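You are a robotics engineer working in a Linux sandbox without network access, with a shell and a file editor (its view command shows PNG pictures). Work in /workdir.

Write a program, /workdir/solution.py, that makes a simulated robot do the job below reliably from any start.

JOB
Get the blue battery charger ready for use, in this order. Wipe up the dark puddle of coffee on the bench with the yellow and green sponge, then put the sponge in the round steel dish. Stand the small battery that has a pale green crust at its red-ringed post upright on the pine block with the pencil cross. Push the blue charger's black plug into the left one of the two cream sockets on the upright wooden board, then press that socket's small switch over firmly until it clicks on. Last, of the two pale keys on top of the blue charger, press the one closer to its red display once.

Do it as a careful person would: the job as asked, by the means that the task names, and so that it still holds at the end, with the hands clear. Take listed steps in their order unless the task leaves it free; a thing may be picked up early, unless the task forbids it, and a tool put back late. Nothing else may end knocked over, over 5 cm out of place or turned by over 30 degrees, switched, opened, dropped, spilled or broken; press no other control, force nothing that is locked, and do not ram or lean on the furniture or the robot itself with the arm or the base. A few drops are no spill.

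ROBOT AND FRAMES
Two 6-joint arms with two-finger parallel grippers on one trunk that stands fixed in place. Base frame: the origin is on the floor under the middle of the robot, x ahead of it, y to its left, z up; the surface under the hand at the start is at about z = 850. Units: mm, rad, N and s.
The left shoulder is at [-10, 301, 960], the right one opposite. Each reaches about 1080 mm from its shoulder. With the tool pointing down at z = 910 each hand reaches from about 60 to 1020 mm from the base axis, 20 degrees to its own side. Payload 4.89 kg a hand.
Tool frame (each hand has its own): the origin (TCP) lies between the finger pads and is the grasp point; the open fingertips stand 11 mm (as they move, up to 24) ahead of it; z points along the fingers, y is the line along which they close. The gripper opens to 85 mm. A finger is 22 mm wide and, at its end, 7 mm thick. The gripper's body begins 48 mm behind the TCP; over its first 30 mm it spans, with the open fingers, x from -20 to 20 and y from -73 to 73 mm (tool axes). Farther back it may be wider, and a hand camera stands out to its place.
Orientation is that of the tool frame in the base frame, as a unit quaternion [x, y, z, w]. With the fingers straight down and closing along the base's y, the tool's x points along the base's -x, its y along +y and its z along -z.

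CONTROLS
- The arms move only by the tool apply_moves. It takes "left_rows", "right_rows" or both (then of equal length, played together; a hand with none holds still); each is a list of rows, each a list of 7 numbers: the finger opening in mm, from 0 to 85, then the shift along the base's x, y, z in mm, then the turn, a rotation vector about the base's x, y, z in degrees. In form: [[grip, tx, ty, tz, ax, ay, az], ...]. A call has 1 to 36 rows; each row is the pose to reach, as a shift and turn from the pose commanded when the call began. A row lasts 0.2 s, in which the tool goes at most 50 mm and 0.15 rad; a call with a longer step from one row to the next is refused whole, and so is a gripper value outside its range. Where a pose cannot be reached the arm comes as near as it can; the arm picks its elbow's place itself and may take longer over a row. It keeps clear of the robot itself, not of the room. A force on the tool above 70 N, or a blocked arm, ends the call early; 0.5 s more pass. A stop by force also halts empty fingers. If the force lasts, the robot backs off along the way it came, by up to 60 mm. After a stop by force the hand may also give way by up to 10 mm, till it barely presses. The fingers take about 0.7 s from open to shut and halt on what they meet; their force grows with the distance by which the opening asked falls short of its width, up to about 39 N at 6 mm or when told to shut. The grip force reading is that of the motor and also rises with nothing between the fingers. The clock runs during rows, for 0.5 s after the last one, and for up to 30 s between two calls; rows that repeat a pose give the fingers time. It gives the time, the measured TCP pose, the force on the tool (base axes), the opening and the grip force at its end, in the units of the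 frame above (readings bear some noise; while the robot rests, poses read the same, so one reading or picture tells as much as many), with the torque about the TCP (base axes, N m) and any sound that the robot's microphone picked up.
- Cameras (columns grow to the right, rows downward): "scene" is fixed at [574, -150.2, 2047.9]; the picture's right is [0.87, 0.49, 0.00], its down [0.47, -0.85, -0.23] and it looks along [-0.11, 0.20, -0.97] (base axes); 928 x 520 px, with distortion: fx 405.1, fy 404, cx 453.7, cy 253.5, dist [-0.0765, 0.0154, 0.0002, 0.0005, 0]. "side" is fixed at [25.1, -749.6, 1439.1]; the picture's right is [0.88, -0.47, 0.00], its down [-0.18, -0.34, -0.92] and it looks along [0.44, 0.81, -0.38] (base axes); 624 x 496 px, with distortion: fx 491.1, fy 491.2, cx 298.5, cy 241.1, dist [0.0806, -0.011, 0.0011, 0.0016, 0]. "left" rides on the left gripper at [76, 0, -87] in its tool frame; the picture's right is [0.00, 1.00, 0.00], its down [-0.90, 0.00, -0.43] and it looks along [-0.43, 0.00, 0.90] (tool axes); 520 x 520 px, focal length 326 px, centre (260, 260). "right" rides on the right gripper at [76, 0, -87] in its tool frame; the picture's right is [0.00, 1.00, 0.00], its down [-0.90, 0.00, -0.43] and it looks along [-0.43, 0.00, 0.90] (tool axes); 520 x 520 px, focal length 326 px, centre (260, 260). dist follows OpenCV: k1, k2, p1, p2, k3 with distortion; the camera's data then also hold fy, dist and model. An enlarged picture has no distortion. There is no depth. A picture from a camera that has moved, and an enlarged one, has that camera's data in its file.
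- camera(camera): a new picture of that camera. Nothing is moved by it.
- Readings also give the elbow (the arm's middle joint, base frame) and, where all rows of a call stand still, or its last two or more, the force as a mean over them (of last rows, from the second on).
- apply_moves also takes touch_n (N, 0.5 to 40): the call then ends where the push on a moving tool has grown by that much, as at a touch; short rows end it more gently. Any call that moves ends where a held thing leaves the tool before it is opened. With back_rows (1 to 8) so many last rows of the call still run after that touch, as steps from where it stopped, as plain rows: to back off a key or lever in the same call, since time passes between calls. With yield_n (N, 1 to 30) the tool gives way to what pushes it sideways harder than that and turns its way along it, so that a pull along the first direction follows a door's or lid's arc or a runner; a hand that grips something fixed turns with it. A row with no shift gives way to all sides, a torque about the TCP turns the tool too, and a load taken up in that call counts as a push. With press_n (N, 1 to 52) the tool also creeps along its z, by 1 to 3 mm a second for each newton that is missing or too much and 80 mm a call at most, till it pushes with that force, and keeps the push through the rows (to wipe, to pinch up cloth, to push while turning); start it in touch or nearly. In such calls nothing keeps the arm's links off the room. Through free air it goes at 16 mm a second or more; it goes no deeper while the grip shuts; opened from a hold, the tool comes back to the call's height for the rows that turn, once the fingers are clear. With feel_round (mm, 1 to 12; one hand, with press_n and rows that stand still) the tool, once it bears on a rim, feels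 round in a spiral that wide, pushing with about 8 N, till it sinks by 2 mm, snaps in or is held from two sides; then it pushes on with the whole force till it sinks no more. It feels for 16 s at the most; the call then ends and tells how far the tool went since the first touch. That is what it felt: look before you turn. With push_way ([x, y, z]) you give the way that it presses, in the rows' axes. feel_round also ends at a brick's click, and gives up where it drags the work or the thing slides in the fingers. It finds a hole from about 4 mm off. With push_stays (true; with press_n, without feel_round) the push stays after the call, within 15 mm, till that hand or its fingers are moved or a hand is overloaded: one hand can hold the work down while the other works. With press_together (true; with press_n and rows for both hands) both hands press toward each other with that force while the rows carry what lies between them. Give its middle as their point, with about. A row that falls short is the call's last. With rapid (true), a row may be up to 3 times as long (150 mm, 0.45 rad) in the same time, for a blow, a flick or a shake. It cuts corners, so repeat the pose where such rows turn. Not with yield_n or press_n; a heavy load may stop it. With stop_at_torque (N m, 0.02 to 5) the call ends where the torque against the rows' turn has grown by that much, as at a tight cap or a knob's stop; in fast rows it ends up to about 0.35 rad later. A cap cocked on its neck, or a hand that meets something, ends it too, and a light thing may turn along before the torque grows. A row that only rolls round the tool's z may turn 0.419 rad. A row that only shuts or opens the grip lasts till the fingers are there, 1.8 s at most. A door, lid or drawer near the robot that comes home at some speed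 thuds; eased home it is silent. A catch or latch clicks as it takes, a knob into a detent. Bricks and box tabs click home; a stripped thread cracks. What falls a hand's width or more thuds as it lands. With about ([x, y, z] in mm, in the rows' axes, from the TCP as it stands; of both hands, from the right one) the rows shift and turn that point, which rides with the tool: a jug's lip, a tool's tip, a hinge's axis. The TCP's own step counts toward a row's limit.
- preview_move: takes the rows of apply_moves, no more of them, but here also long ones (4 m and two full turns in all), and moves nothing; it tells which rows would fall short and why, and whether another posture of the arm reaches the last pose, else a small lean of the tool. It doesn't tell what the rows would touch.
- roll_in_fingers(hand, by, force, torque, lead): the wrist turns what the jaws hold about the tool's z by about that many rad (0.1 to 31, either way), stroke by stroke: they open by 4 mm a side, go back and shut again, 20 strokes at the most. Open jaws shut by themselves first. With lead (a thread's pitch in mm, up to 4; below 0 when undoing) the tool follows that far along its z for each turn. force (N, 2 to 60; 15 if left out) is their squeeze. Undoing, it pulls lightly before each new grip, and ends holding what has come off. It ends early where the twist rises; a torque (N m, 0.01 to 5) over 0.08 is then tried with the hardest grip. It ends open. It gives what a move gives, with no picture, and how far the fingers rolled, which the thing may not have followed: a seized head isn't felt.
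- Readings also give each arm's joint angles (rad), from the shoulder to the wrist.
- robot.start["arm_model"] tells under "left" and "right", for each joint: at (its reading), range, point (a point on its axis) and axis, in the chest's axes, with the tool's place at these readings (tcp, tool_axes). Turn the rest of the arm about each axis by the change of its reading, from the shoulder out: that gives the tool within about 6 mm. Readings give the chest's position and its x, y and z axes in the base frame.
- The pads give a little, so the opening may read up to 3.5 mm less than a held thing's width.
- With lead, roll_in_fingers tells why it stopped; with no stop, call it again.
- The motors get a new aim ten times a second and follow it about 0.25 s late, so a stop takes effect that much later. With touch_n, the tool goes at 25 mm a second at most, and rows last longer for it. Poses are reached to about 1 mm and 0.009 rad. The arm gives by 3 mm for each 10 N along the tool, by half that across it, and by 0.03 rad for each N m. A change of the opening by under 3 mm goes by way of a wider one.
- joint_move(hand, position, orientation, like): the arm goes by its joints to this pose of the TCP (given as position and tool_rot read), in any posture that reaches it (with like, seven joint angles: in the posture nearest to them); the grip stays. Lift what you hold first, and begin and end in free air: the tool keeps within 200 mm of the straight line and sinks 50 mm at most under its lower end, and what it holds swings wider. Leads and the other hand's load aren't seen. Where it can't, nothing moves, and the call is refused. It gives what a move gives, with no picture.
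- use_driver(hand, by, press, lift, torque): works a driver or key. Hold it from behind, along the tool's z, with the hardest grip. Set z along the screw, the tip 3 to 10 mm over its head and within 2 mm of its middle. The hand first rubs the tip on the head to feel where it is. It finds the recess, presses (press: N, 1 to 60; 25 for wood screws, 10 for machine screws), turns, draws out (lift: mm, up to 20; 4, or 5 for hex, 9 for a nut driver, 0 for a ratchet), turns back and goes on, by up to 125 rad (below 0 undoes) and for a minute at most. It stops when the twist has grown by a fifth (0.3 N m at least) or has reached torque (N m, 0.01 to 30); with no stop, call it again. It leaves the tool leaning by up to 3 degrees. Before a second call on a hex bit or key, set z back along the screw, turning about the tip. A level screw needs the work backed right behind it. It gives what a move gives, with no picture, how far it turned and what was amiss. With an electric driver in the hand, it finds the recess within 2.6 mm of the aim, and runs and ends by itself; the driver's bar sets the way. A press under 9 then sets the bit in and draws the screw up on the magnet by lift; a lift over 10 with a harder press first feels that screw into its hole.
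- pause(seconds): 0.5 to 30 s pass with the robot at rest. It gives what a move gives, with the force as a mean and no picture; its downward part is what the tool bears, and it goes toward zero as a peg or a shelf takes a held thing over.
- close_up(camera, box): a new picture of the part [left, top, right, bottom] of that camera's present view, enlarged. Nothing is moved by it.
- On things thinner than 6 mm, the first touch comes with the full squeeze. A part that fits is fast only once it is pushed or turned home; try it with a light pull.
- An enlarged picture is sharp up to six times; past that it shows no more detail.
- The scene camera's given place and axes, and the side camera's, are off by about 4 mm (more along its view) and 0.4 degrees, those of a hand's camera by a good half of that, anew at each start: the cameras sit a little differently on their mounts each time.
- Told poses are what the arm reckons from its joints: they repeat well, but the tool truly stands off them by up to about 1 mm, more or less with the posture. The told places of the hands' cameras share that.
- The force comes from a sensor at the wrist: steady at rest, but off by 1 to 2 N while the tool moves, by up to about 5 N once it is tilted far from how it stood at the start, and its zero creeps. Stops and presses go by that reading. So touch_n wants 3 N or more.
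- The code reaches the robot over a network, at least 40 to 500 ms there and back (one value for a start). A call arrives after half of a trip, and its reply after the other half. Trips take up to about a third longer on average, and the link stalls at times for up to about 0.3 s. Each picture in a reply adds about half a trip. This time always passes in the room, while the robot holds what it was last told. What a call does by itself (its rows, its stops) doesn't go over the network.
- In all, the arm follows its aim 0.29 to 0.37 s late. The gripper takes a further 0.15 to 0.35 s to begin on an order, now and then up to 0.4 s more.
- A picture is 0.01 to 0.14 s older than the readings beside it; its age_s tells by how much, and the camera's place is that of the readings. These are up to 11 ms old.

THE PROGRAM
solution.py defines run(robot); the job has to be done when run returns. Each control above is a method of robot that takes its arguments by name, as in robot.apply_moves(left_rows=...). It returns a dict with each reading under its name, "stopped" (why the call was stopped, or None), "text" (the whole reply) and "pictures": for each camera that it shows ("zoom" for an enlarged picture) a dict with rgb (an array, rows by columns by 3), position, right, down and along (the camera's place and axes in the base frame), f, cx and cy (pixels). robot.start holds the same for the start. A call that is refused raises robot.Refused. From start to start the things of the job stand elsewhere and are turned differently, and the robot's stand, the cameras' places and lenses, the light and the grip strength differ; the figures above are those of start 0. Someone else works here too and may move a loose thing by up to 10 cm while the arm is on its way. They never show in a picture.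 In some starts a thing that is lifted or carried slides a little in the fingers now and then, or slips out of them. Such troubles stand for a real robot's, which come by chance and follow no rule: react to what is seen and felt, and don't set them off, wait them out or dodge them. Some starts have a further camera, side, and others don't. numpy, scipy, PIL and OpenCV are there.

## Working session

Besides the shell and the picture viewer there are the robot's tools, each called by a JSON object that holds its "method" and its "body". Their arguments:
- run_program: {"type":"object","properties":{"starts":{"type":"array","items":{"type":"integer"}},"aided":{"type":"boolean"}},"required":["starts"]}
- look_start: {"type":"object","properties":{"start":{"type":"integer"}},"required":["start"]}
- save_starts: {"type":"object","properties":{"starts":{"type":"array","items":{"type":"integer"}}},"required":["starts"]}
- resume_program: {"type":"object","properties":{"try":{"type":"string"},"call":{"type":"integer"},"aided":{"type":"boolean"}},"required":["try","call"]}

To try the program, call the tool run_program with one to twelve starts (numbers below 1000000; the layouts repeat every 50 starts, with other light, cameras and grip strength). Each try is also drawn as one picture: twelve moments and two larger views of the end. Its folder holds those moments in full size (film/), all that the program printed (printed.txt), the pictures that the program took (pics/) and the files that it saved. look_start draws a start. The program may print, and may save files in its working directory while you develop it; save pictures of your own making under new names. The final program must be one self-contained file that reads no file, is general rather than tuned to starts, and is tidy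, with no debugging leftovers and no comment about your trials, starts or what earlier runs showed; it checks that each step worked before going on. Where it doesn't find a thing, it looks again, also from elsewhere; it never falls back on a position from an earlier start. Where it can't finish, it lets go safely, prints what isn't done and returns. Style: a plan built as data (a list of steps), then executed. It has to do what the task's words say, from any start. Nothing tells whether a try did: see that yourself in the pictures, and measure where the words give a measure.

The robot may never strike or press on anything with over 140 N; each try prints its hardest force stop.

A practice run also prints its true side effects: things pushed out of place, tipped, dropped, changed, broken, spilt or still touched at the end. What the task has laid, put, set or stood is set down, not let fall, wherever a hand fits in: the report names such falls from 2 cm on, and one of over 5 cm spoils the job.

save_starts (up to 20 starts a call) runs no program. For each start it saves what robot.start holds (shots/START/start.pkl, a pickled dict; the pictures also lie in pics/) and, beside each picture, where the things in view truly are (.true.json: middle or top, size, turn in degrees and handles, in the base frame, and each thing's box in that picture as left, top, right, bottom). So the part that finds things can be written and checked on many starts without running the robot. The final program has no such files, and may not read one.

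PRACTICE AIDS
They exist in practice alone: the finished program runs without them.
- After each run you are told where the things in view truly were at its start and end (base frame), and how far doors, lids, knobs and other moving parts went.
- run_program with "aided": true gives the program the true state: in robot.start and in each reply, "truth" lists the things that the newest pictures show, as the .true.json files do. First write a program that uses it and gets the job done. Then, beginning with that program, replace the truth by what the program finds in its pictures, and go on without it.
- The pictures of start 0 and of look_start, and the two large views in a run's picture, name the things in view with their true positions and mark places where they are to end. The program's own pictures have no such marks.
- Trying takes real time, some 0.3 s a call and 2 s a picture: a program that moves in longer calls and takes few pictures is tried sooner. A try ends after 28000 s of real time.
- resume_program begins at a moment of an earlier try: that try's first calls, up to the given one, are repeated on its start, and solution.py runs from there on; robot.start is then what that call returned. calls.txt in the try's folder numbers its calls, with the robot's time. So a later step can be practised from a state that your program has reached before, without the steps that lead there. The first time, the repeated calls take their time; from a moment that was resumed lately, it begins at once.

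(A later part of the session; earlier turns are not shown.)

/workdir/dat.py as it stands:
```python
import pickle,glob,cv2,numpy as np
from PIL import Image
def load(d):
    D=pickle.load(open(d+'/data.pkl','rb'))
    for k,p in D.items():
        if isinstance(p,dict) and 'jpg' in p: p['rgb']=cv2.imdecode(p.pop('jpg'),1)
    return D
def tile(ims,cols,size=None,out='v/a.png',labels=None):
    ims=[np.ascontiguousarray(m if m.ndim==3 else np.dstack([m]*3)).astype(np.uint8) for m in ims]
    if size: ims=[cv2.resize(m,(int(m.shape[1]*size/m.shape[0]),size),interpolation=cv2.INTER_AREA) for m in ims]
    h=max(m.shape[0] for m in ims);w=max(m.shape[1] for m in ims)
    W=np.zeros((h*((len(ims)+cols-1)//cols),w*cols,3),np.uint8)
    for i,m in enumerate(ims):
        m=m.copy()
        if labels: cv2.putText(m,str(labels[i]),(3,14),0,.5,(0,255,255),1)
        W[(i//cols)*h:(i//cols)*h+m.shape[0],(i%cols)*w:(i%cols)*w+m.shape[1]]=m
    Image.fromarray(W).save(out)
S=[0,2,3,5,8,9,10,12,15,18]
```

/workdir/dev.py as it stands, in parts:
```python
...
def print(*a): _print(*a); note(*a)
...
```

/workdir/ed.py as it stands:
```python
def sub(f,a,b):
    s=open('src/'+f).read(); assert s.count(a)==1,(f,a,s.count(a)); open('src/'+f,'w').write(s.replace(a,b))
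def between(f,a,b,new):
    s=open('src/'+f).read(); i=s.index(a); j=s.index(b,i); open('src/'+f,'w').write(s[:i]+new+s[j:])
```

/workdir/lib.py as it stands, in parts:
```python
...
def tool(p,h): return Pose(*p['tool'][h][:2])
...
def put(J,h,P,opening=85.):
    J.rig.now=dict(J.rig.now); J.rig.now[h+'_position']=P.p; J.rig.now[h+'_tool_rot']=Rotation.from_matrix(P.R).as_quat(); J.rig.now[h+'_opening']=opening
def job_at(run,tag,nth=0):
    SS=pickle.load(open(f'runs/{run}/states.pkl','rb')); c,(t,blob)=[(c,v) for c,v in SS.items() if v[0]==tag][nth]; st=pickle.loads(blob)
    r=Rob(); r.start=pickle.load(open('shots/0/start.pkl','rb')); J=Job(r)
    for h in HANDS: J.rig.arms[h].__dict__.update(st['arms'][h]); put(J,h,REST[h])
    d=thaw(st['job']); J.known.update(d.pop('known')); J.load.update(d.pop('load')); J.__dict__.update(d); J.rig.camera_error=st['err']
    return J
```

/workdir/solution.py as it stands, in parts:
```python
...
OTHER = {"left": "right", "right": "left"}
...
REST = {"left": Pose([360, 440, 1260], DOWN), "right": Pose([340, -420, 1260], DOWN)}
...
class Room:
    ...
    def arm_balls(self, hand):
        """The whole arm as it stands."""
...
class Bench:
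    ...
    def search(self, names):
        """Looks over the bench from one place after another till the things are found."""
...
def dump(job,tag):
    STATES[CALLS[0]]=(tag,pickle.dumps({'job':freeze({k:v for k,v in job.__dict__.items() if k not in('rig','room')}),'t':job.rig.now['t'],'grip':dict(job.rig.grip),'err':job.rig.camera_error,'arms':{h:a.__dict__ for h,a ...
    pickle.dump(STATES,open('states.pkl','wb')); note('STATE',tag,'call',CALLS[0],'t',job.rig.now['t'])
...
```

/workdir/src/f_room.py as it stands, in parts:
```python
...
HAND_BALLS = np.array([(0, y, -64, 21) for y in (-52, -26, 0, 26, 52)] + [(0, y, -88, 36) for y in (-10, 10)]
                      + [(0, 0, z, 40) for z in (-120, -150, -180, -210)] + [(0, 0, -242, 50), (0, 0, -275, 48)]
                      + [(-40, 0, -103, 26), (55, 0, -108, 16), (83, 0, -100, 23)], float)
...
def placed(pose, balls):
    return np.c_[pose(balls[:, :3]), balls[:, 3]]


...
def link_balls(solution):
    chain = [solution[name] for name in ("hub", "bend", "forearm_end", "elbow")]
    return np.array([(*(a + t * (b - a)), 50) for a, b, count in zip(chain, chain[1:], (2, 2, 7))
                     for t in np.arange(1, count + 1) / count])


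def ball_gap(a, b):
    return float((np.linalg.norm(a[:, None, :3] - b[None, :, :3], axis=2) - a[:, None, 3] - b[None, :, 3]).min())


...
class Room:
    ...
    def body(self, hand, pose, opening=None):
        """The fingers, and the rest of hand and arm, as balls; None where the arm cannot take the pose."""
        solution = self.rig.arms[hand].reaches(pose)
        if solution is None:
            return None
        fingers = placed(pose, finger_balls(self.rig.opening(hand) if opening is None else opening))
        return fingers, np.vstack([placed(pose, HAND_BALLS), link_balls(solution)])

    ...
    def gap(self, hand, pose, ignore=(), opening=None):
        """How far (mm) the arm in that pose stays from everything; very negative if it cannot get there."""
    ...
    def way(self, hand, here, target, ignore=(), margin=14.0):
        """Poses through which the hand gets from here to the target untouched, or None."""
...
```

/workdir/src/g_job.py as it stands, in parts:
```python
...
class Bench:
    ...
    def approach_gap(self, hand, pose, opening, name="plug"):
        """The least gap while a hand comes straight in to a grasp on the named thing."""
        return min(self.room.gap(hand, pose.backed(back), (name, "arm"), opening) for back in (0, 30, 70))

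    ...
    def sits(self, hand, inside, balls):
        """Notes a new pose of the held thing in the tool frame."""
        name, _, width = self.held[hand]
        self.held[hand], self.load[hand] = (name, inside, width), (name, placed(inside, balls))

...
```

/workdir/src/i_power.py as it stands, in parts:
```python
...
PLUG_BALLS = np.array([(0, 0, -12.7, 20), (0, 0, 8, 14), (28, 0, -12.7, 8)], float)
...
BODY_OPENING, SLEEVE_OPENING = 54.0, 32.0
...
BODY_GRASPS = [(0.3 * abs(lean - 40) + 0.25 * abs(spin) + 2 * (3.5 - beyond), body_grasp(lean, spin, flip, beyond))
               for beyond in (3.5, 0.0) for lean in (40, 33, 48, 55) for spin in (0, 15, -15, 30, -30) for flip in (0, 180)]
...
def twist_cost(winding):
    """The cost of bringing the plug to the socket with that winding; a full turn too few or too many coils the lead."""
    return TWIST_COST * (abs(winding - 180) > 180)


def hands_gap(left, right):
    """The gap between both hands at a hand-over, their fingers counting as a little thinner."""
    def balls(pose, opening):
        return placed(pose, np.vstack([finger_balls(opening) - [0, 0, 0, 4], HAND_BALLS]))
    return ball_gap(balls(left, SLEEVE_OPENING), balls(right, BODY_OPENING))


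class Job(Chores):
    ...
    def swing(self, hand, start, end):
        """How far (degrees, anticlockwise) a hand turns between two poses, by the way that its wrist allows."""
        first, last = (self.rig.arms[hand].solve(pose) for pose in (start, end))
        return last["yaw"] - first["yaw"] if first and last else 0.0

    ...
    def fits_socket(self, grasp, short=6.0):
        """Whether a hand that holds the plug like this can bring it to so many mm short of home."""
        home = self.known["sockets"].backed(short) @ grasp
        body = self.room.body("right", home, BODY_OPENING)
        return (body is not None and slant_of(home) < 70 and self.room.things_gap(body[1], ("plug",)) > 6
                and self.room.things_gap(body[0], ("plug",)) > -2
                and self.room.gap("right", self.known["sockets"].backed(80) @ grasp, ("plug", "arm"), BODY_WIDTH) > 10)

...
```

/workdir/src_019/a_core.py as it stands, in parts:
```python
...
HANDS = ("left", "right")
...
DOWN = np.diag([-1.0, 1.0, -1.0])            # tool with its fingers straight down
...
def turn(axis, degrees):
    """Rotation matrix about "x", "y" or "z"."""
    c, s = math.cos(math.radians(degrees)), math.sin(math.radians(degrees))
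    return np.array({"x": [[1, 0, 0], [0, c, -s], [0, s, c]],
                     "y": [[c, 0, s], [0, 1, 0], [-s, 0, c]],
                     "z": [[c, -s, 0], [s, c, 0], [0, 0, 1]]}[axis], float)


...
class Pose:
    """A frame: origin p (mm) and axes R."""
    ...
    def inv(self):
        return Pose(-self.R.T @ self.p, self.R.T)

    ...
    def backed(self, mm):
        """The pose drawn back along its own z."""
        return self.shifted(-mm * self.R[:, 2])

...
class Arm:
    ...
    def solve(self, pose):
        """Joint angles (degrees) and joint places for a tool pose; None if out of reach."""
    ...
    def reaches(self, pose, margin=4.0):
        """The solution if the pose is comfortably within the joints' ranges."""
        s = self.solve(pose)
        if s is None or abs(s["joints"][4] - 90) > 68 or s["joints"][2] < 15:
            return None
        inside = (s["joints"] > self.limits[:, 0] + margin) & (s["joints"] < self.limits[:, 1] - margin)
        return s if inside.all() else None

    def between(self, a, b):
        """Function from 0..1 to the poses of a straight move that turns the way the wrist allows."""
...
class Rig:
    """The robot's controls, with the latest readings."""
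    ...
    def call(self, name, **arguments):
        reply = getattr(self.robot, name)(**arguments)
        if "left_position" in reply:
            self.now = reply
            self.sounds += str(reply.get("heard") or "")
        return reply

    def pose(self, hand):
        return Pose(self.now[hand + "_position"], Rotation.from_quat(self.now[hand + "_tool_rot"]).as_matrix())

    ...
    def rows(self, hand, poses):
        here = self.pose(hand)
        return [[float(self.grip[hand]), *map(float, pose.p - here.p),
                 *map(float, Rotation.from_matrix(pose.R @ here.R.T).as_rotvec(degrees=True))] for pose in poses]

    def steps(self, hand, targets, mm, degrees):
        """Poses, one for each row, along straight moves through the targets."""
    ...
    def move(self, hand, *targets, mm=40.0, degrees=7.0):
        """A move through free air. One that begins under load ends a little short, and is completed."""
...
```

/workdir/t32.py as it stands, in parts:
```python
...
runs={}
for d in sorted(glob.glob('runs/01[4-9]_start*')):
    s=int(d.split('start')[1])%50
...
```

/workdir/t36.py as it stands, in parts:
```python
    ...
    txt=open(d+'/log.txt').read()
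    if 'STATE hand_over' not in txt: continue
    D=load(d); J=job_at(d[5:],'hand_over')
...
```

```bash
cd /workdir; cat > t37.py <<'E'
from lib import *
d='runs/020_start170'; D=load(d); J=job_at(d[5:],'hand_over')
f=D['fit90']; plug=Pose(f['p'],f['R']); L=tool(D[90],'left'); R0=tool(D[90],'right')
put(J,'left',L,12.7); put(J,'right',R0,85); J.sits('left',L.inv()@plug,PLUG_BALLS); J.counted_at={h:J.rig.pose(h) for h in HANDS}; J.winding=-11
partners=[g for _,g in sorted(BODY_GRASPS,key=lambda p:p[0]) if J.fits_socket(g)]
free=[g for g in partners if hands_gap(L,plug@g)>6 and J.approach_gap('right',plug@g,BODY_OPENING)>12 and ball_gap(J.room.body('left',L)[1],J.room.body('right',plug@g)[1])>10]
g=min(free,key=lambda g:twist_cost(-11+J.swing('right',plug@g,J.known['sockets']@g)))
T=(plug@g).backed(75); print('target',T.p.round(),T.R[:,2].round(2),T.R[:,0].round(2)); print('left',L.p.round(),L.R[:,2].round(2),L.R[:,0].round(2))
w=J.room.way('right',R0,T,('plug',)); print([p.p.round() for p in w])
def parts(J,h,P):
    s=J.rig.arms[h].solve(P); return placed(P,HAND_BALLS[:7]),placed(P,HAND_BALLS[7:13]),placed(P,HAND_BALLS[13:]),link_balls(s)
for P in J.rig.steps('right',w,40,7):
    a,b=parts(J,'left',L),parts(J,'right',P)
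    print(P.p.round(),J.rig.arms['right'].solve(P)['joints'].round(),f"gap {J.room.gap('right',P,('plug',)):.0f} all {ball_gap(np.vstack(a),np.vstack(b)):4.0f} wr-wr {ball_gap(a[1],b[1]):4.0f} link-link {ball_gap(a[3],b[3]):4.0f} link-hand {ball_gap(a[3],np.vstack(b[:3])):4.0f} {ball_gap(b[3],np.vstack(a[:3])):4.0f}")
print(J.rig.arms['left'].solve(L))
E
python3 t37.py; ls runs/020_start170/film
```

```text
target [ 482.   38. 1058.] [ 0.67 -0.59 -0.45] [-0.7  -0.31 -0.64]
left [5.870e+02 1.000e+00 1.032e+03] [-0.51 -0.55 -0.66] [ 0.86 -0.33 -0.38]
[array([ 482.,   38., 1058.])]
[ 547.  -91. 1130.] [ 12.   4.  91. 102.  70. -74.] gap 56 all   99 wr-wr  181 link-link  283 link-hand  181  259
[ 544.  -86. 1127.] [ 14.   4.  92. 104.  73. -69.] gap 54 all   95 wr-wr  176 link-link  274 link-hand  173  255
[ 540.  -77. 1123.] [ 17.   4.  93. 107.  78. -61.] gap 52 all   90 wr-wr  167 link-link  260 link-hand  161  249
[ 536.  -69. 1118.] [ 20.   4.  93. 110.  83. -53.] gap 51 all   86 wr-wr  159 link-link  247 link-hand  149  243
[ 532.  -61. 1113.] [ 24.   5.  94. 112.  89. -44.] gap 50 all   83 wr-wr  152 link-link  236 link-hand  139  239
[ 528.  -53. 1109.] [ 27.   5.  94. 114.  94. -36.] gap 49 all   81 wr-wr  146 link-link  225 link-hand  131  237
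[ 524.  -45. 1104.] [ 30.   6.  94. 116. 100. -28.] gap 50 all   80 wr-wr  141 link-link  217 link-hand  124  235
[ 519.  -36. 1100.] [ 33.   8.  95. 117. 106. -21.] gap 52 all   81 wr-wr  138 link-link  210 link-hand  118  233
[ 515.  -28. 1095.] [ 36.   9.  94. 118. 112. -13.] gap 54 all   84 wr-wr  136 link-link  205 link-hand  114  229
[ 511.  -20. 1090.] [ 39.  11.  94. 118. 117.  -5.] gap 57 all   86 wr-wr  136 link-link  202 link-hand  112  224
[ 507.  -12. 1086.] [ 42.  12.  94. 118. 123.   3.] gap 55 all   85 wr-wr  136 link-link  202 link-hand  111  213
[ 503.   -3. 1081.] [ 45.  14.  93. 117. 128.  11.] gap 48 all   86 wr-wr  139 link-link  204 link-hand  112  203
[ 499.    5. 1076.] [ 47.  16.  93. 116. 133.  20.] gap 42 all   88 wr-wr  143 link-link  190 link-hand  115  196
[ 495.   13. 1072.] [ 49.  19.  92. 114. 139.  29.] gap 37 all   93 wr-wr  148 link-link  177 link-hand  119  191
[ 491.   21. 1067.] [ 51.  21.  91. 111. 143.  38.] gap 34 all   99 wr-wr  154 link-link  167 link-hand  110  182
[ 486.   30. 1063.] [ 53.  23.  90. 107. 148.  48.] gap 34 all  105 wr-wr  161 link-link  160 link-hand  105  176
[ 484.   35. 1059.] [ 54.  25.  88. 103. 151.  56.] gap 35 all  106 wr-wr  167 link-link  157 link-hand  106  172
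[ 482.   38. 1058.] [ 55.  26.  88. 101. 152.  59.] gap 36 all  107 wr-wr  169 link-link  155 link-hand  107  171
{'joints': array([ 12.84206638,  31.99267692,  69.66124261,  72.50312588,
        49.41576151, 170.27470903]), 'yaw': 157.43264264446364, 'elbow': array([ 279.56701192,  369.94604409, 1320.49796704]), 'hub': array([ 709.33497992,  134.56323501, 1192.58383027]), 'bend': array([ 624.17883562,  153.97599586, 1241.29859049]), 'forearm_end': array([ 653.9562471 ,  284.59778477, 1241.29859049]), 'inward': array([-0.22226439, -0.97498643, -0.        ])}
00_0s.png
01_30s.png
02_51s.png
03_81s.png
04_101s.png
05_129s.png
06_157s.png
07_211s.png
08_251s.png
09_321s.png
10_386s.png
11_472s.png
```

```bash
cd /workdir; cp solution.py solution_020.py; cat > exp2.py <<'E'

def run(robot):
    import pickle
    rig=Rig.__new__(Rig); rig.robot=robot; rig.now=robot.start; rig.grip={'left':0.,'right':85.}; rig.sounds=''
    rig.call('pause',seconds=0.5)
    here=rig.pose('right')
    T=Pose([482,38,1058],np.array(TR))
    at=lambda t,a,b:Pose(a.p+t*(b.p-a.p),Rotation.from_rotvec(t*Rotation.from_matrix(b.R@a.R.T).as_rotvec()).as_matrix()@a.R)
    def short(r): return ' | '.join(l for l in r['text'].split('\n') if not l.startswith(('left_','right_','chest')))[:700]
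    print('A',short(robot.preview_move(right_rows=rig.rows('right',[at(t,here,T) for t in np.linspace(0.1,1,10)]))))
    V=Pose([447.6,-38.7,1113.1],np.array(VR))
    print('B',short(robot.preview_move(right_rows=rig.rows('right',[at(t,here,V) for t in np.linspace(0.1,1,10)]))))
    print(rig.now['right_joint angles'],rig.now['right_elbow'],rig.now['left_joint angles'],rig.now['left_elbow'])
    r=rig.call('apply_moves',right_rows=rig.rows('right',[at(t,here,T) for t in np.linspace(0.3,1,4)])); print('C',short(r), {k:v for k,v in r.items() if not k.startswith(('left','right','chest','text'))})
E
cat >> t37.py <<'E'
open('exp2.py','a').write(f"\nTR={T.R.tolist()}\nVR={tool(D[87],'right').R.tolist()}\n")
E
python3 t37.py >/dev/null; cat src/a_core.py exp2.py > solution.py; python3 -m py_compile solution.py
```

```text
(no output)
```

{"method": "resume_program", "body": {"try": "020_start170", "call": 92}}

```text
start 170: the program ran to its end; ended at 214 s after 4 calls; force stops 0; side effects: blue plug is still touched; picture: runs/021_start170/film.png
truly, at the start (base frame, mm): sponge middle [393.0, 155.0, 866.0]; steel parts dish middle [330.0, 564.0, 871.0], turned -37.0 degrees; gate battery middle [502.0, -271.0, 897.0], turned -10.0 degrees; marked pine block middle [455.0, -32.0, 867.0], turned 90.0 degrees; blue charger plug middle [566.0, 5.0, 873.0], turned -134.0 degrees; inner bench outlet middle [648.0, -250.0, 1003.0], turned -90.0 degrees; inner bench outlet switch middle [625.0, -245.0, 1033.0], turned to 0.0 degrees (shut 0.0, open 48.0); rate key middle [781.0, 274.0, 940.0], slid to -0.0 (shut 0.0, open 2.0); outer bench outlet switch middle [625.0, -345.0, 1033.0], turned to 0.0 degrees (shut 0.0, open 48.0); cartridge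 fuse middle [384.0, -170.0, 857.0], turned -80.0 degrees; cartridge fuse middle [384.0, -245.0, 857.0], turned -105.0 degrees; start key middle [764.0, 253.0, 940.0], slid to -0.0 (shut 0.0, open 2.0); wood chip middle [543.0, -45.0, 852.0], turned -120.0 degrees
truly, at the end (base frame, mm): sponge middle [333.0, 566.0, 880.0]; steel parts dish middle [330.0, 564.0, 871.0], turned -37.0 degrees; gate battery middle [457.0, -30.0, 932.0], turned -90.0 degrees; marked pine block middle [455.0, -32.0, 867.0], turned 90.0 degrees; blue charger plug middle [550.0, -17.0, 1012.0], turned 88.0 degrees; inner bench outlet middle [648.0, -250.0, 1003.0], turned -90.0 degrees; inner bench outlet switch middle [625.0, -245.0, 1033.0], turned to 0.0 degrees (shut 0.0, open 48.0); rate key middle [781.0, 274.0, 940.0], slid to -0.0 (shut 0.0, open 2.0); blue charger mains cord middle [707.0, 56.0, 939.0]; wood chip middle [543.0, -45.0, 852.0], turned -120.0 degrees; blue charger black clamp lever middle [723.0, 40.0, 858.0], turned to -0.0 degrees (shut 0.0, open 28.0); blue charger red lead middle [770.0, -34.0, 893.0]; blue charger red clamp lever middle [736.0, -72.0, 859.0], turned to -0.0 degrees (shut 0.0, open 28.0); blue charger black clamp middle [740.0, 62.0, 858.0], turned 110.0 degrees; blue charger red clamp middle [757.0, -91.0, 861.0], turned 17.0 degrees; blue charger black lead middle [799.0, -12.0, 880.0]
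truly, parts that move: inner bench outlet switch turns from 0 (shut) to 48 (open) degrees: 0 at the start, 0 to 0 on the way, 0 at the end; rate key slides from 0 (shut) to 2 (open) mm: -0 at the start, -0 to -0 on the way, -0 at the end; outer bench outlet switch turns from 0 (shut) to 48 (open) degrees: 0 at the start, 0 to 0 on the way, 0 at the end; start key slides from 0 (shut) to 2 (open) mm: -0 at the start, -0 to -0 on the way, -0 at the end; blue charger black clamp lever turns from 0 (shut) to 28 (open) degrees: -0 at the start, -0 to -0 on the way, -0 at the end; blue charger red clamp lever turns from 0 (shut) to 28 (open) degrees: -0 at the start, -0 to -0 on the way, -0 at the end; drill chuck turns from 0 (shut) to 360 (open) degrees: 0 at the start, 0 to 0 on the way, 0 at the end; drill trigger slides from 0 (shut) to 7 (open) mm: -0 at the start, -0 to -0 on the way, -0 at the end
A right hand would fall short: row 3, 4, 5, 6, 7, 8, 9, 10 (row 3: the arm would meet the robot's body; short by 4.0 mm and 0.052 rad; no clear posture reaches the last pose from here; it does with the tool turned by [0.07, 0.192, -0.157] rad about the base axes)
B every row is in reach
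[0.916, 0.389, 0.0, 1.569, 1.894, 2.555, 0.775] [152.0, -288.0, 1352.9] [0.223, 0.559, 0.0, 1.215, 1.265, 0.862, 2.971] [278.0, 363.0, 1320.0]
C t: 213.6 | right hand out of reach, approached as far as the arm can: row 1 (row 1: the arm would meet the robot's body; short by 4.0 mm and 0.052 rad) | right joints allow a turn about the tool's z of: [2.269, -3.84] {'stopped': None, 't': 213.6, 'pictures': {}}
```

```bash
cd /workdir; cat > exp3.py <<'E'

def run(robot):
    import pickle,re
    rig=Rig(robot); rng=np.random.default_rng(1); out=[]
    rig.move('left',Pose([360,440,1260],DOWN)); rig.move('right',Pose([340,-420,1260],DOWN))
    for n in range(700):
        h='right' if n%3 else 'left'; s=1 if h=='right' else -1
        while True:
            p=[rng.uniform(300,750),s*rng.uniform(-450,200),rng.uniform(900,1200)]
            az=rng.uniform(0,360); sl=rng.uniform(20,80)
            R=turn('z',az)@turn('y',sl)@turn('z',rng.uniform(-180,180))@DOWN
            T=Pose(p,R)
            if rig.arms[h].reaches(T): break
        at=rig.arms[h].between(rig.pose(h),T); poses=[at(t) for t in np.linspace(1/30,1,30)]
        ok=[rig.arms[h].reaches(q) is not None for q in poses]
        if not all(ok): poses=poses[:ok.index(False)]
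        if not poses: continue
        try: r=robot.preview_move(**{h+'_rows':rig.rows(h,poses)})
        except robot.Refused as e: continue
        out.append((h,[(q.p,q.R) for q in poses],r['text'][:400]))
    pickle.dump({'out':out,'arms':{h:a.__dict__ for h,a in rig.arms.items()}},open('prev.pkl','wb'))
E
cat src/a_core.py exp3.py > solution.py; python3 -m py_compile solution.py
```

```text
(no output)
```

{"method": "run_program", "body": {"starts": [170]}}

```text
start 170: the program ran to its end; ended at 59 s after 702 calls; force stops 0; side effects: sponge was laid on the spill, not wiped over it; picture: runs/022_start170/film.png
truly, at the start (base frame, mm): sponge middle [393.0, 155.0, 866.0]; steel parts dish middle [330.0, 564.0, 871.0], turned -37.0 degrees; gate battery middle [502.0, -271.0, 897.0], turned -10.0 degrees; marked pine block middle [455.0, -32.0, 867.0], turned 90.0 degrees; blue charger plug middle [566.0, 5.0, 873.0], turned -134.0 degrees; inner bench outlet middle [648.0, -250.0, 1003.0], turned -90.0 degrees; inner bench outlet switch middle [625.0, -245.0, 1033.0], turned to 0.0 degrees (shut 0.0, open 48.0); rate key middle [781.0, 274.0, 940.0], slid to -0.0 (shut 0.0, open 2.0); outer bench outlet switch middle [625.0, -345.0, 1033.0], turned to 0.0 degrees (shut 0.0, open 48.0); cartridge fuse middle [384.0, -170.0, 857.0], turned -80.0 degrees; cartridge fuse middle [384.0, -245.0, 857.0], turned -105.0 degrees; start key middle [764.0, 253.0, 940.0], slid to -0.0 (shut 0.0, open 2.0); wood chip middle [543.0, -45.0, 852.0], turned -120.0 degrees
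truly, at the end (base frame, mm): sponge middle [393.0, 155.0, 866.0]; steel parts dish middle [330.0, 564.0, 871.0], turned -37.0 degrees; gate battery middle [502.0, -271.0, 897.0], turned -10.0 degrees; marked pine block middle [455.0, -32.0, 867.0], turned 90.0 degrees; blue charger plug middle [566.0, 5.0, 873.0], turned -134.0 degrees; inner bench outlet middle [648.0, -250.0, 1003.0], turned -90.0 degrees; inner bench outlet switch middle [625.0, -245.0, 1033.0], turned to 0.0 degrees (shut 0.0, open 48.0); rate key middle [781.0, 274.0, 940.0], slid to -0.0 (shut 0.0, open 2.0); outer bench outlet switch middle [625.0, -345.0, 1033.0], turned to 0.0 degrees (shut 0.0, open 48.0); wire brush middle [400.0, -500.0, 870.0], turned -85.0 degrees; alarm battery middle [510.0, -500.0, 897.0], turned -98.0 degrees; degreaser spray middle [275.0, -710.0, 985.0], turned -90.0 degrees; cartridge fuse middle [384.0, -245.0, 857.0], turned -105.0 degrees
truly, parts that move: inner bench outlet switch turns from 0 (shut) to 48 (open) degrees: 0 at the start, 0 to 0 on the way, 0 at the end; rate key slides from 0 (shut) to 2 (open) mm: -0 at the start, -0 to -0 on the way, -0 at the end; outer bench outlet switch turns from 0 (shut) to 48 (open) degrees: 0 at the start, 0 to 0 on the way, 0 at the end; start key slides from 0 (shut) to 2 (open) mm: -0 at the start, -0 to -0 on the way, -0 at the end
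```

```bash
cd /workdir; cp solution_020.py solution.py; cat > t38.py <<'E'
from lib import *
import re,collections
P=pickle.load(open('runs/022_start170/prev.pkl','rb')); J=job_at('020_start170','hand_over')
for h in HANDS: J.rig.arms[h].__dict__.update(P['arms'][h]); put(J,h,REST[h])
C=collections.Counter(); rows=[]
for h,poses,t in P['out']:
    m=re.search(r'\(row (\d+): ([^;]*)',t); C[(h,m.group(2) if m else 'ok')]+=1
    if m:
        q=Pose(*poses[int(m.group(1))-1]); s=J.rig.arms[h].solve(q)
        rows.append((h,m.group(2)[-22:],s['joints'].round().tolist(),'tcp',q.p.round().tolist(),'hub',s['hub'].round().tolist(),'fe',s['forearm_end'].round().tolist(),round(ball_gap(np.vstack(J.room.body(h,q)),J.room.arm_balls(OTHER[h])))))
print(C)
for r in sorted(rows): print(*r)
E
python3 t38.py | cut -c1-200 | head -90
```

```text
Counter({('right', 'ok'): 438, ('left', 'ok'): 216, ('right', 'joint 6 at its end (1 is at the shoulder)'): 19, ('left', 'joint 6 at its end (1 is at the shoulder)'): 12, ('right', "the arm would meet
left  meet the robot's body [-76.0, -43.0, 139.0, 56.0, 60.0, -38.0] tcp [316.0, 401.0, 1004.0] hub [232.0, 560.0, 1165.0] fe [83.0, 517.0, 1229.0] 377
left  meet the robot's body [-49.0, -35.0, 159.0, 141.0, 61.0, 95.0] tcp [404.0, 435.0, 913.0] hub [276.0, 466.0, 1116.0] fe [112.0, 480.0, 1087.0] 456
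left  meet the robot's body [23.0, -7.0, 138.0, 195.0, 148.0, 171.0] tcp [460.0, 326.0, 1154.0] hub [272.0, 183.0, 1212.0] fe [284.0, 324.0, 1122.0] 480
left  meet the robot's body [33.0, 60.0, 31.0, 48.0, 155.0, 33.0] tcp [746.0, 76.0, 1024.0] hub [685.0, -146.0, 1098.0] fe [697.0, 6.0, 1167.0] 340
left  meet the robot's body [49.0, 26.0, 79.0, 77.0, 149.0, 46.0] tcp [505.0, 16.0, 1083.0] hub [384.0, -164.0, 1192.0] fe [429.0, -10.0, 1239.0] 139
left  meet the robot's body [49.0, 33.0, 114.0, 178.0, 149.0, -118.0] tcp [505.0, 19.0, 927.0] hub [307.0, -69.0, 1036.0] fe [352.0, 84.0, 985.0] 308
left (1 is at the shoulder) [-39.0, 0.0, 109.0, 66.0, 41.0, 121.0] tcp [521.0, 386.0, 1072.0] hub [492.0, 596.0, 1189.0] fe [351.0, 654.0, 1257.0] 667
left (1 is at the shoulder) [14.0, 10.0, 88.0, 109.0, 42.0, -165.0] tcp [554.0, -31.0, 1183.0] hub [569.0, 151.0, 1342.0] fe [507.0, 305.0, 1323.0] 354
left (1 is at the shoulder) [17.0, 39.0, 37.0, 15.0, 99.0, -162.0] tcp [498.0, 186.0, 1178.0] hub [688.0, 87.0, 1291.0] fe [682.0, 229.0, 1379.0] 490
left (1 is at the shoulder) [23.0, 1.0, 113.0, 163.0, 72.0, -149.0] tcp [532.0, -8.0, 1150.0] hub [402.0, 130.0, 1301.0] fe [394.0, 279.0, 1225.0] 354
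left (1 is at the shoulder) [23.0, 8.0, 100.0, 68.0, 105.0, -154.0] tcp [360.0, 215.0, 1019.0] hub [474.0, 99.0, 1199.0] fe [455.0, 253.0, 1263.0] 416
left (1 is at the shoulder) [26.0, 26.0, 76.0, 76.0, 136.0, -143.0] tcp [605.0, 196.0, 1066.0] hub [594.0, 7.0, 1217.0] fe [572.0, 167.0, 1261.0] 370
left (1 is at the shoulder) [30.0, 20.0, 74.0, 69.0, 51.0, -161.0] tcp [395.0, -98.0, 1116.0] hub [540.0, -7.0, 1287.0] fe [528.0, 155.0, 1330.0] 249
left (1 is at the shoulder) [32.0, 11.0, 113.0, 136.0, 111.0, -155.0] tcp [505.0, 89.0, 960.0] hub [418.0, 42.0, 1181.0] fe [405.0, 207.0, 1159.0] 353
left (1 is at the shoulder) [38.0, 4.0, 113.0, 169.0, 77.0, -137.0] tcp [435.0, -118.0, 1139.0] hub [324.0, 41.0, 1284.0] fe [359.0, 184.0, 1205.0] 233
left (1 is at the shoulder) [38.0, 13.0, 127.0, 177.0, 102.0, -152.0] tcp [453.0, 4.0, 943.0] hub [312.0, 53.0, 1134.0] fe [331.0, 208.0, 1074.0] 386
left (1 is at the shoulder) [41.0, -6.0, 133.0, 158.0, 92.0, -141.0] tcp [338.0, 13.0, 993.0] hub [237.0, 88.0, 1199.0] fe [260.0, 245.0, 1147.0] 379
left (1 is at the shoulder) [47.0, -8.0, 138.0, 160.0, 125.0, -143.0] tcp [355.0, 108.0, 1010.0] hub [186.0, 87.0, 1181.0] fe [225.0, 242.0, 1131.0] 413
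right  meet the robot's body [7.0, 3.0, 159.0, 209.0, 60.0, 6.0] tcp [387.0, -123.0, 939.0] hub [251.0, -262.0, 1084.0] fe [199.0, -403.0, 1011.0] 542
right  meet the robot's body [34.0, 38.0, 72.0, 125.0, 155.0, -89.0] tcp [729.0, -70.0, 1090.0] hub [584.0, 97.0, 1189.0] fe [579.0, -68.0, 1163.0] 286
right  meet the robot's body [40.0, 29.0, 96.0, 126.0, 147.0, 42.0] tcp [583.0, -67.0, 977.0] hub [450.0, 86.0, 1109.0] fe [460.0, -81.0, 1107.0] 267
right  meet the robot's body [43.0, 43.0, 76.0, 86.0, 152.0, -97.0] tcp [593.0, -34.0, 931.0] hub [494.0, 165.0, 1027.0] fe [524.0, 10.0, 1081.0] 262
right  meet the robot's body [47.0, 39.0, 48.0, 95.0, 148.0, -130.0] tcp [639.0, 99.0, 1195.0] hub [477.0, 228.0, 1321.0] fe [508.0, 64.0, 1308.0] 103
right  meet the robot's body [48.0, 53.0, 70.0, 134.0, 154.0, -86.0] tcp [652.0, 105.0, 923.0] hub [477.0, 235.0, 1028.0] fe [510.0, 73.0, 1007.0] 216
right  meet the robot's body [56.0, 62.0, 21.0, 28.0, 149.0, 62.0] tcp [527.0, 134.0, 1054.0] hub [413.0, 335.0, 1126.0] fe [491.0, 212.0, 1207.0] 62
right  meet the robot's body [61.0, 56.0, 19.0, -0.0, 126.0, 50.0] tcp [347.0, 69.0, 1151.0] hub [315.0, 305.0, 1200.0] fe [420.0, 217.0, 1297.0] 33
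right  meet the robot's body [65.0, 32.0, 88.0, 102.0, 148.0, 41.0] tcp [391.0, 112.0, 968.0] hub [222.0, 235.0, 1090.0] fe [302.0, 92.0, 1121.0] 204
right (1 is at the shoulder) [-47.0, -29.0, 122.0, 77.0, 63.0, 133.0] tcp [389.0, -418.0, 1077.0] hub [349.0, -535.0, 1285.0] fe [186.0, -555.0, 1312.0] 494
right (1 is at the shoulder) [-28.0, 27.0, 92.0, 64.0, 40.0, 130.0] tcp [624.0, -357.0, 982.0] hub [648.0, -579.0, 1074.0] fe [533.0, -670.0, 1155.0] 794
right (1 is at the shoulder) [-26.0, -7.0, 99.0, 105.0, 62.0, 163.0] tcp [606.0, -413.0, 1176.0] hub [514.0, -495.0, 1384.0] fe [368.0, -572.0, 1363.0] 635
right (1 is at the shoulder) [-22.0, 3.0, 126.0, 111.0, 40.0, 155.0] tcp [530.0, -267.0, 959.0] hub [503.0, -456.0, 1108.0] fe [364.0, -544.0, 1138.0] 678
right (1 is at the shoulder) [-21.0, 15.0, 103.0, 79.0, 26.0, 139.0] tcp [625.0, -257.0, 1041.0] hub [609.0, -484.0, 1124.0] fe [489.0, -582.0, 1186.0] 687
right (1 is at the shoulder) [-19.0, 34.0, 86.0, 64.0, 33.0, 136.0] tcp [666.0, -276.0, 956.0] hub [704.0, -503.0, 1031.0] fe [606.0, -611.0, 1114.0] 751
right (1 is at the shoulder) [7.0, -17.0, 130.0, 138.0, 25.0, -157.0] tcp [384.0, -22.0, 1161.0] hub [369.0, -245.0, 1254.0] fe [297.0, -389.0, 1212.0] 376
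right (1 is at the shoulder) [18.0, 1.0, 139.0, 174.0, 33.0, -143.0] tcp [350.0, 31.0, 1035.0] hub [344.0, -186.0, 1143.0] fe [307.0, -339.0, 1087.0] 372
right (1 is at the shoulder) [21.0, 18.0, 71.0, 111.0, 84.0, -162.0] tcp [666.0, -20.0, 1182.0] hub [591.0, -76.0, 1406.0] fe [552.0, -234.0, 1368.0] 430
right (1 is at the shoulder) [22.0, 30.0, 58.0, 72.0, 139.0, -156.0] tcp [688.0, -217.0, 1158.0] hub [660.0, -32.0, 1312.0] fe [621.0, -193.0, 1340.0] 425
right (1 is at the shoulder) [23.0, -5.0, 107.0, 97.0, 130.0, -157.0] tcp [464.0, -277.0, 1110.0] hub [418.0, -126.0, 1294.0] fe [377.0, -288.0, 1302.0] 427
right (1 is at the shoulder) [26.0, -12.0, 130.0, 136.0, 74.0, -153.0] tcp [352.0, -58.0, 992.0] hub [321.0, -146.0, 1216.0] fe [293.0, -308.0, 1187.0] 438
right (1 is at the shoulder) [26.0, 2.0, 124.0, 186.0, 35.0, -122.0] tcp [367.0, 98.0, 1177.0] hub [346.0, -133.0, 1245.0] fe [360.0, -275.0, 1158.0] 260
right (1 is at the shoulder) [35.0, 1.0, 121.0, 148.0, 84.0, -147.0] tcp [403.0, 16.0, 999.0] hub [334.0, -63.0, 1217.0] fe [337.0, -225.0, 1174.0] 368
right (1 is at the shoulder) [36.0, 43.0, 105.0, 222.0, 80.0, -141.0] tcp [571.0, 163.0, 974.0] hub [408.0, -5.0, 1037.0] fe [465.0, -129.0, 940.0] 336
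right (1 is at the shoulder) [37.0, 5.0, 83.0, 71.0, 117.0, -143.0] tcp [411.0, -121.0, 1157.0] hub [397.0, 6.0, 1363.0] fe [403.0, -158.0, 1393.0] 303
right (1 is at the shoulder) [40.0, 9.0, 99.0, 92.0, 148.0, -137.0] tcp [487.0, -150.0, 1101.0] hub [383.0, 29.0, 1226.0] fe [397.0, -135.0, 1254.0] 273
right (1 is at the shoulder) [44.0, 13.0, 78.0, 88.0, 122.0, -138.0] tcp [473.0, -19.0, 1161.0] hub [391.0, 80.0, 1366.0] fe [411.0, -86.0, 1370.0] 235
right (1 is at the shoulder) [61.0, 42.0, 63.0, 60.0, 119.0, -112.0] tcp [330.0, 103.0, 959.0] hub [296.0, 288.0, 1111.0] fe [378.0, 160.0, 1181.0] 106
```

```bash
cd /workdir; cat > t39.py <<'E'
from lib import *
import re,collections,os
P=pickle.load(open('runs/022_start170/prev.pkl','rb')); J=job_at('020_start170','hand_over')
for h in HANDS: J.rig.arms[h].__dict__.update(P['arms'][h])
ok=[]
for h,poses,t in P['out']:
    m=re.search(r'\(row (\d+): ([^;]*)',t); n=int(m.group(1))-1 if m else len(poses)
    if n: ok.append(J.rig.arms[h].solve(Pose(*poses[n-1]))['joints'])
ok=np.array(ok); o=ok[ok[:,4]>141]
for r in o[np.argsort(o[:,5])]: print(r.round().astype(int)[[3,4,5]].tolist(),end=' ')
print('\nmin j5',np.sort(ok[:,4])[:8].round(),'max j3',np.sort(ok[:,2])[-8:].round(), 'j1',np.sort(ok[:,0])[[0,1,2,-3,-2,-1]].round())
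# poses really used
use=collections.defaultdict(list)
for d in sorted(glob.glob('runs/019_start*')+glob.glob('runs/020_start*')):
    D=load(d); J=job_at(d[5:],'look_round')
    for k in D:
        if isinstance(k,int):
            for h in HANDS:
                s=J.rig.arms[h].solve(tool(D[k],h))
                if s: use[(h,D[k]['who'][:60])].append(s['joints'])
for k,v in use.items():
    v=np.array(v)
    if v[:,4].max()>132 or v[:,2].max()>140: print(k,len(v),'j5 max',np.sort(v[:,4])[-3:].round(),'j3',v[:,2].max().round())
E
python3 t39.py; grep -h "Trying" runs/01[5-9]*/printed.txt runs/02*/printed.txt | sort | uniq -c | sort -rn | cut -c1-190
```

```text
[142, 142, -168] [159, 154, -160] [60, 141, -144] [217, 145, -138] [94, 146, -132] [96, 146, -125] [151, 141, -122] [175, 146, -113] [90, 150, -95] [124, 153, -85] [135, 152, -82] [47, 151, -73] [118, 145, -67] [208, 142, -65] [73, 146, -60] [115, 142, -55] [151, 146, -38] [120, 146, -36] [40, 151, -35] [62, 144, -35] [186, 147, -27] [125, 142, -20] [120, 145, -15] [100, 143, -4] [153, 142, 18] [88, 143, 24] [166, 147, 26] [92, 142, 29] [56, 154, 30] [24, 147, 35] [105, 146, 40] [126, 145, 41] [81, 148, 43] [96, 142, 53] [38, 148, 59] [96, 141, 70] [148, 147, 87] [183, 146, 102] [199, 153, 106] [49, 148, 122] [99, 153, 127] [57, 151, 131] [62, 153, 137] [125, 154, 139] [114, 143, 147] [180, 150, 150] [145, 142, 153] [56, 157, 160] [159, 155, 160] [188, 146, 167] 
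min j5 [23. 25. 26. 26. 26. 26. 27. 27.] max j3 [155. 155. 155. 156. 156. 157. 157. 159.] j1 [-86. -75. -71.  65.  66.  66.]
('left', 'picture < measure_held_sponge < take_sponge < wipe_up_coffee') 24 j5 max [90. 90. 90.] j3 144.0
('left', 'picture < look < stow_sponge') 42 j5 max [90. 90. 90.] j3 146.0
('right', 'close_picture < measure_socket < plug_in') 46 j5 max [106. 106. 106.] j3 140.0
('right', 'picture < measure_socket < plug_in') 23 j5 max [94. 94. 94.] j3 140.0
('right', 'close_picture < grasp_plug < take_plug < plug_in') 31 j5 max [124. 131. 133.] j3 107.0
('right', 'close_picture < view_along < measure_held_plug < line_up < i') 132 j5 max [111. 111. 111.] j3 147.0
('right', 'close_picture < measure_held_plug < line_up < insert_plug < ') 44 j5 max [109. 109. 111.] j3 147.0
     12 Trying to push the plug into the left socket: neither hand can get at the plug.
     12 Trying to push the plug into the left socket: could not make out the socket's slots.
     12 Trying to push the plug into the left socket: could not find the plug.
     10 Trying to stand the battery on the block: the fingers met something on their way round the battery.
      9 Trying to push the plug into the left socket: the pins did not go into the slots.
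      7 Trying to stand the battery on the block: there is no room for the hand at the battery.
      7 Trying to push the plug into the left socket: the plug has turned too far in the fingers.
      5 Trying to put the sponge in the dish: the left hand has no clear way.
      5 Trying to push the plug into the left socket: the right hand fell short of its aim.
      5 Trying to push the plug into the left socket: the left hand missed the plug.
      3 Trying to switch the socket on: the left hand has no room.
      3 Trying to stand the battery on the block: the block is no longer where it was.
      3 Trying to push the plug into the left socket: the plug had to be drawn clear first.
      2 Trying to stand the battery on the block: the battery is not held by its middle.
      1 Trying to wipe up the coffee: the left hand missed the sponge.
      1 Trying to stand the battery on the block: the right hand was stopped on its way: stopped in row 6 (right hand): the held thing left the tool; the commanded pose is now the measured o
      1 Trying to stand the battery on the block: the battery does not hang well in the fingers.
      1 Trying to put the sponge in the dish: the dish does not stay in its place.
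```

```bash
cd /workdir; python3 - <<'E'
from ed import *
sub('a_core.py','''        """The solution if the pose is comfortably within the joints' ranges."""
        s = self.solve(pose)
        if s is None or abs(s["joints"][4] - 90) > 68 or s["joints"][2] < 15:
''','''        """The solution if the pose is comfortably within the joints' ranges and does not fold the arm onto itself."""
        s = self.solve(pose)
        if s is None or not (15 < s["joints"][2] < 155 and 22 < s["joints"][4] < 143):
''')
E
sed -i "s#glob.glob('runs/01\[4-9\]_start\*')#glob.glob('runs/01[4-9]_start*')+glob.glob('runs/020_start*')#; s/Pool(8)/Pool(2)/" t32.py; time python3 t32.py
```

```text
0 w-98 tilt12 direct 118 -> left 63 1.5s j6 -52 slant 20 meet 7 way 1 at 89 h90 ptilt 28 z1012 rest 27 44
1 w109 tilt3 direct 999 -> left 58 2.8s j6 -37 slant 12 meet 6 way 1 at 96 h90 ptilt 28 z1013 rest 44 90
2 w41 tilt23 direct 9 -> right 9 0.1s j6 152 slant 33 way 1 home j6 4 end 171 rest 35 42
3 w74 tilt11 direct 9 -> right 9 0.1s j6 136 slant 28 way 1 home j6 7 end 187 rest 37 55
4 w41 tilt1 direct 10 -> right 10 0.1s j6 156 slant 41 way 1 home j6 3 end 188 rest 36 58
5 w-144 tilt58 direct 999 -> left 60 3.7s j6 -118 slant 6 meet 9 way 1 at 83 h90 ptilt 44 z1011 rest 1 -144
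6 w28 tilt1 direct 14 -> right 14 0.1s j6 167 slant 41 way 1 home j6 -4 end 184 rest 39 56
7 w-44 tilt2 direct 19 -> right 19 0.1s j6 109 slant 34 way 1 home j6 -163 end 190 rest 35 61
8 w83 tilt8 direct 12 -> right 12 0.1s j6 106 slant 39 way 1 home j6 1 end 187 rest 19 56
9 w56 tilt17 direct 8 -> right 8 0.2s j6 142 slant 34 way 1 home j6 -1 end 175 rest 34 48
10 w-107 tilt29 direct 114 -> left 59 3.7s j6 -67 slant 12 meet 7 way 1 at 89 h90 ptilt 28 z1011 rest 36 44
11 w131 tilt2 direct 13 -> right 13 0.1s j6 79 slant 39 way 1 home j6 20 end 181 rest 31 80
12 w-171 tilt33 direct 999 -> left 59 1.2s j6 -143 slant 9 meet 8 way 1 at 89 h90 ptilt 28 z1012 rest 32 61
13 w131 tilt65 direct 999 -> left 57 3.7s j6 -20 slant 4 meet 6 way 1 at 121 h120 ptilt 44 z1011 rest 1 131
14 w119 tilt4 direct 6 -> right 6 0.2s j6 74 slant 38 way 1 home j6 3 end 179 rest 38 49
15 w-187 tilt65 direct 999 -> left 60 2.9s j6 -158 slant 3 meet 10 way 1 at 84 h90 ptilt 44 z1010 rest 1 -187
16 w73 tilt1 direct 9 -> right 9 0.2s j6 135 slant 39 way 1 home j6 8 end 192 rest 38 60
17 w147 tilt5 direct 999 -> left 72 1.0s j6 -8 slant 38 meet 6 way 1 at 144 h150 ptilt 20 z1011 rest 14 112
18 w-144 tilt55 direct 999 -> left 61 2.7s j6 -117 slant 13 meet 9 way 1 at 84 h90 ptilt 44 z1012 rest 1 -144
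19 w-152 tilt64 direct 999 -> left 60 3.3s j6 -114 slant 4 meet 9 way 1 at 85 h90 ptilt 44 z1011 rest 1 -152
20 w-206 tilt57 direct 999 -> left 74 1.6s j6 -1 slant 38 meet 14 way 1 at -8 h-0 ptilt 44 z1057 rest 21 -80
21 none
22 w-10 tilt2 direct 17 -> right 17 0.1s j6 66 slant 35 way 1 home j6 -167 end 178 rest 37 53
23 w-75 tilt1 direct 111 -> left 65 1.0s j6 -33 slant 30 meet 7 way 1 at 87 h90 ptilt 28 z1010 rest 25 43
24 w-157 tilt61 direct 999 -> left 59 2.2s j6 -124 slant 5 meet 9 way 1 at 85 h90 ptilt 44 z1010 rest 1 -157
25 w7 tilt2 direct 999 -> left 61 1.0s j6 35 slant 17 meet 7 way 1 at 83 h90 ptilt 20 z1010 rest 51 0
26 w47 tilt26 direct 9 -> right 9 0.2s j6 171 slant 33 way 1 home j6 8 end 200 rest 33 68
27 w-192 tilt53 direct 999 -> left 60 4.8s j6 -155 slant 3 meet 10 way 1 at 92 h90 ptilt 20 z1010 rest 15 -1
28 w85 tilt0 direct 12 -> right 12 0.1s j6 123 slant 40 way 1 home j6 6 end 186 rest 28 61
29 w-130 tilt38 direct 999 -> left 60 3.9s j6 -101 slant 10 meet 8 way 1 at 88 h90 ptilt 28 z1011 rest 40 62
30 w-96 tilt18 direct 108 -> left 61 1.8s j6 -48 slant 14 meet 7 way 1 at 88 h90 ptilt 28 z1012 rest 35 59
31 w112 tilt1 direct 999 -> left 73 1.2s j6 -49 slant 31 meet 5 way 1 at 101 h90 ptilt 28 z1011 rest 15 67
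32 w-183 tilt20 direct 999 -> left 62 3.0s j6 -153 slant 14 meet 9 way 1 at 92 h90 ptilt 0 z1012 rest 15 127
33 w-186 tilt61 direct 999 -> left 60 2.8s j6 -151 slant 2 meet 9 way 1 at 83 h90 ptilt 44 z1011 rest 1 -186
34 w-109 tilt47 direct 999 -> left 59 2.1s j6 -69 slant 9 meet 8 way 1 at 81 h90 ptilt 28 z1011 rest 13 23
35 w3 tilt2 direct 999 -> left 59 1.2s j6 23 slant 18 meet 7 way 1 at 93 h90 ptilt 20 z1011 rest 45 92
36 w-134 tilt64 direct 999 -> left 60 2.0s j6 -101 slant 10 meet 9 way 1 at 84 h90 ptilt 44 z1009 rest 1 -134
37 w13 tilt1 direct 20 -> right 20 0.1s j6 53 slant 34 way 1 home j6 -157 end 176 rest 31 80
38 w-84 tilt2 direct 20 -> right 20 0.1s j6 145 slant 35 way 1 home j6 -167 end 188 rest 37 38
real	0m38.649s
user	1m13.458s
sys	0m0.792s
```

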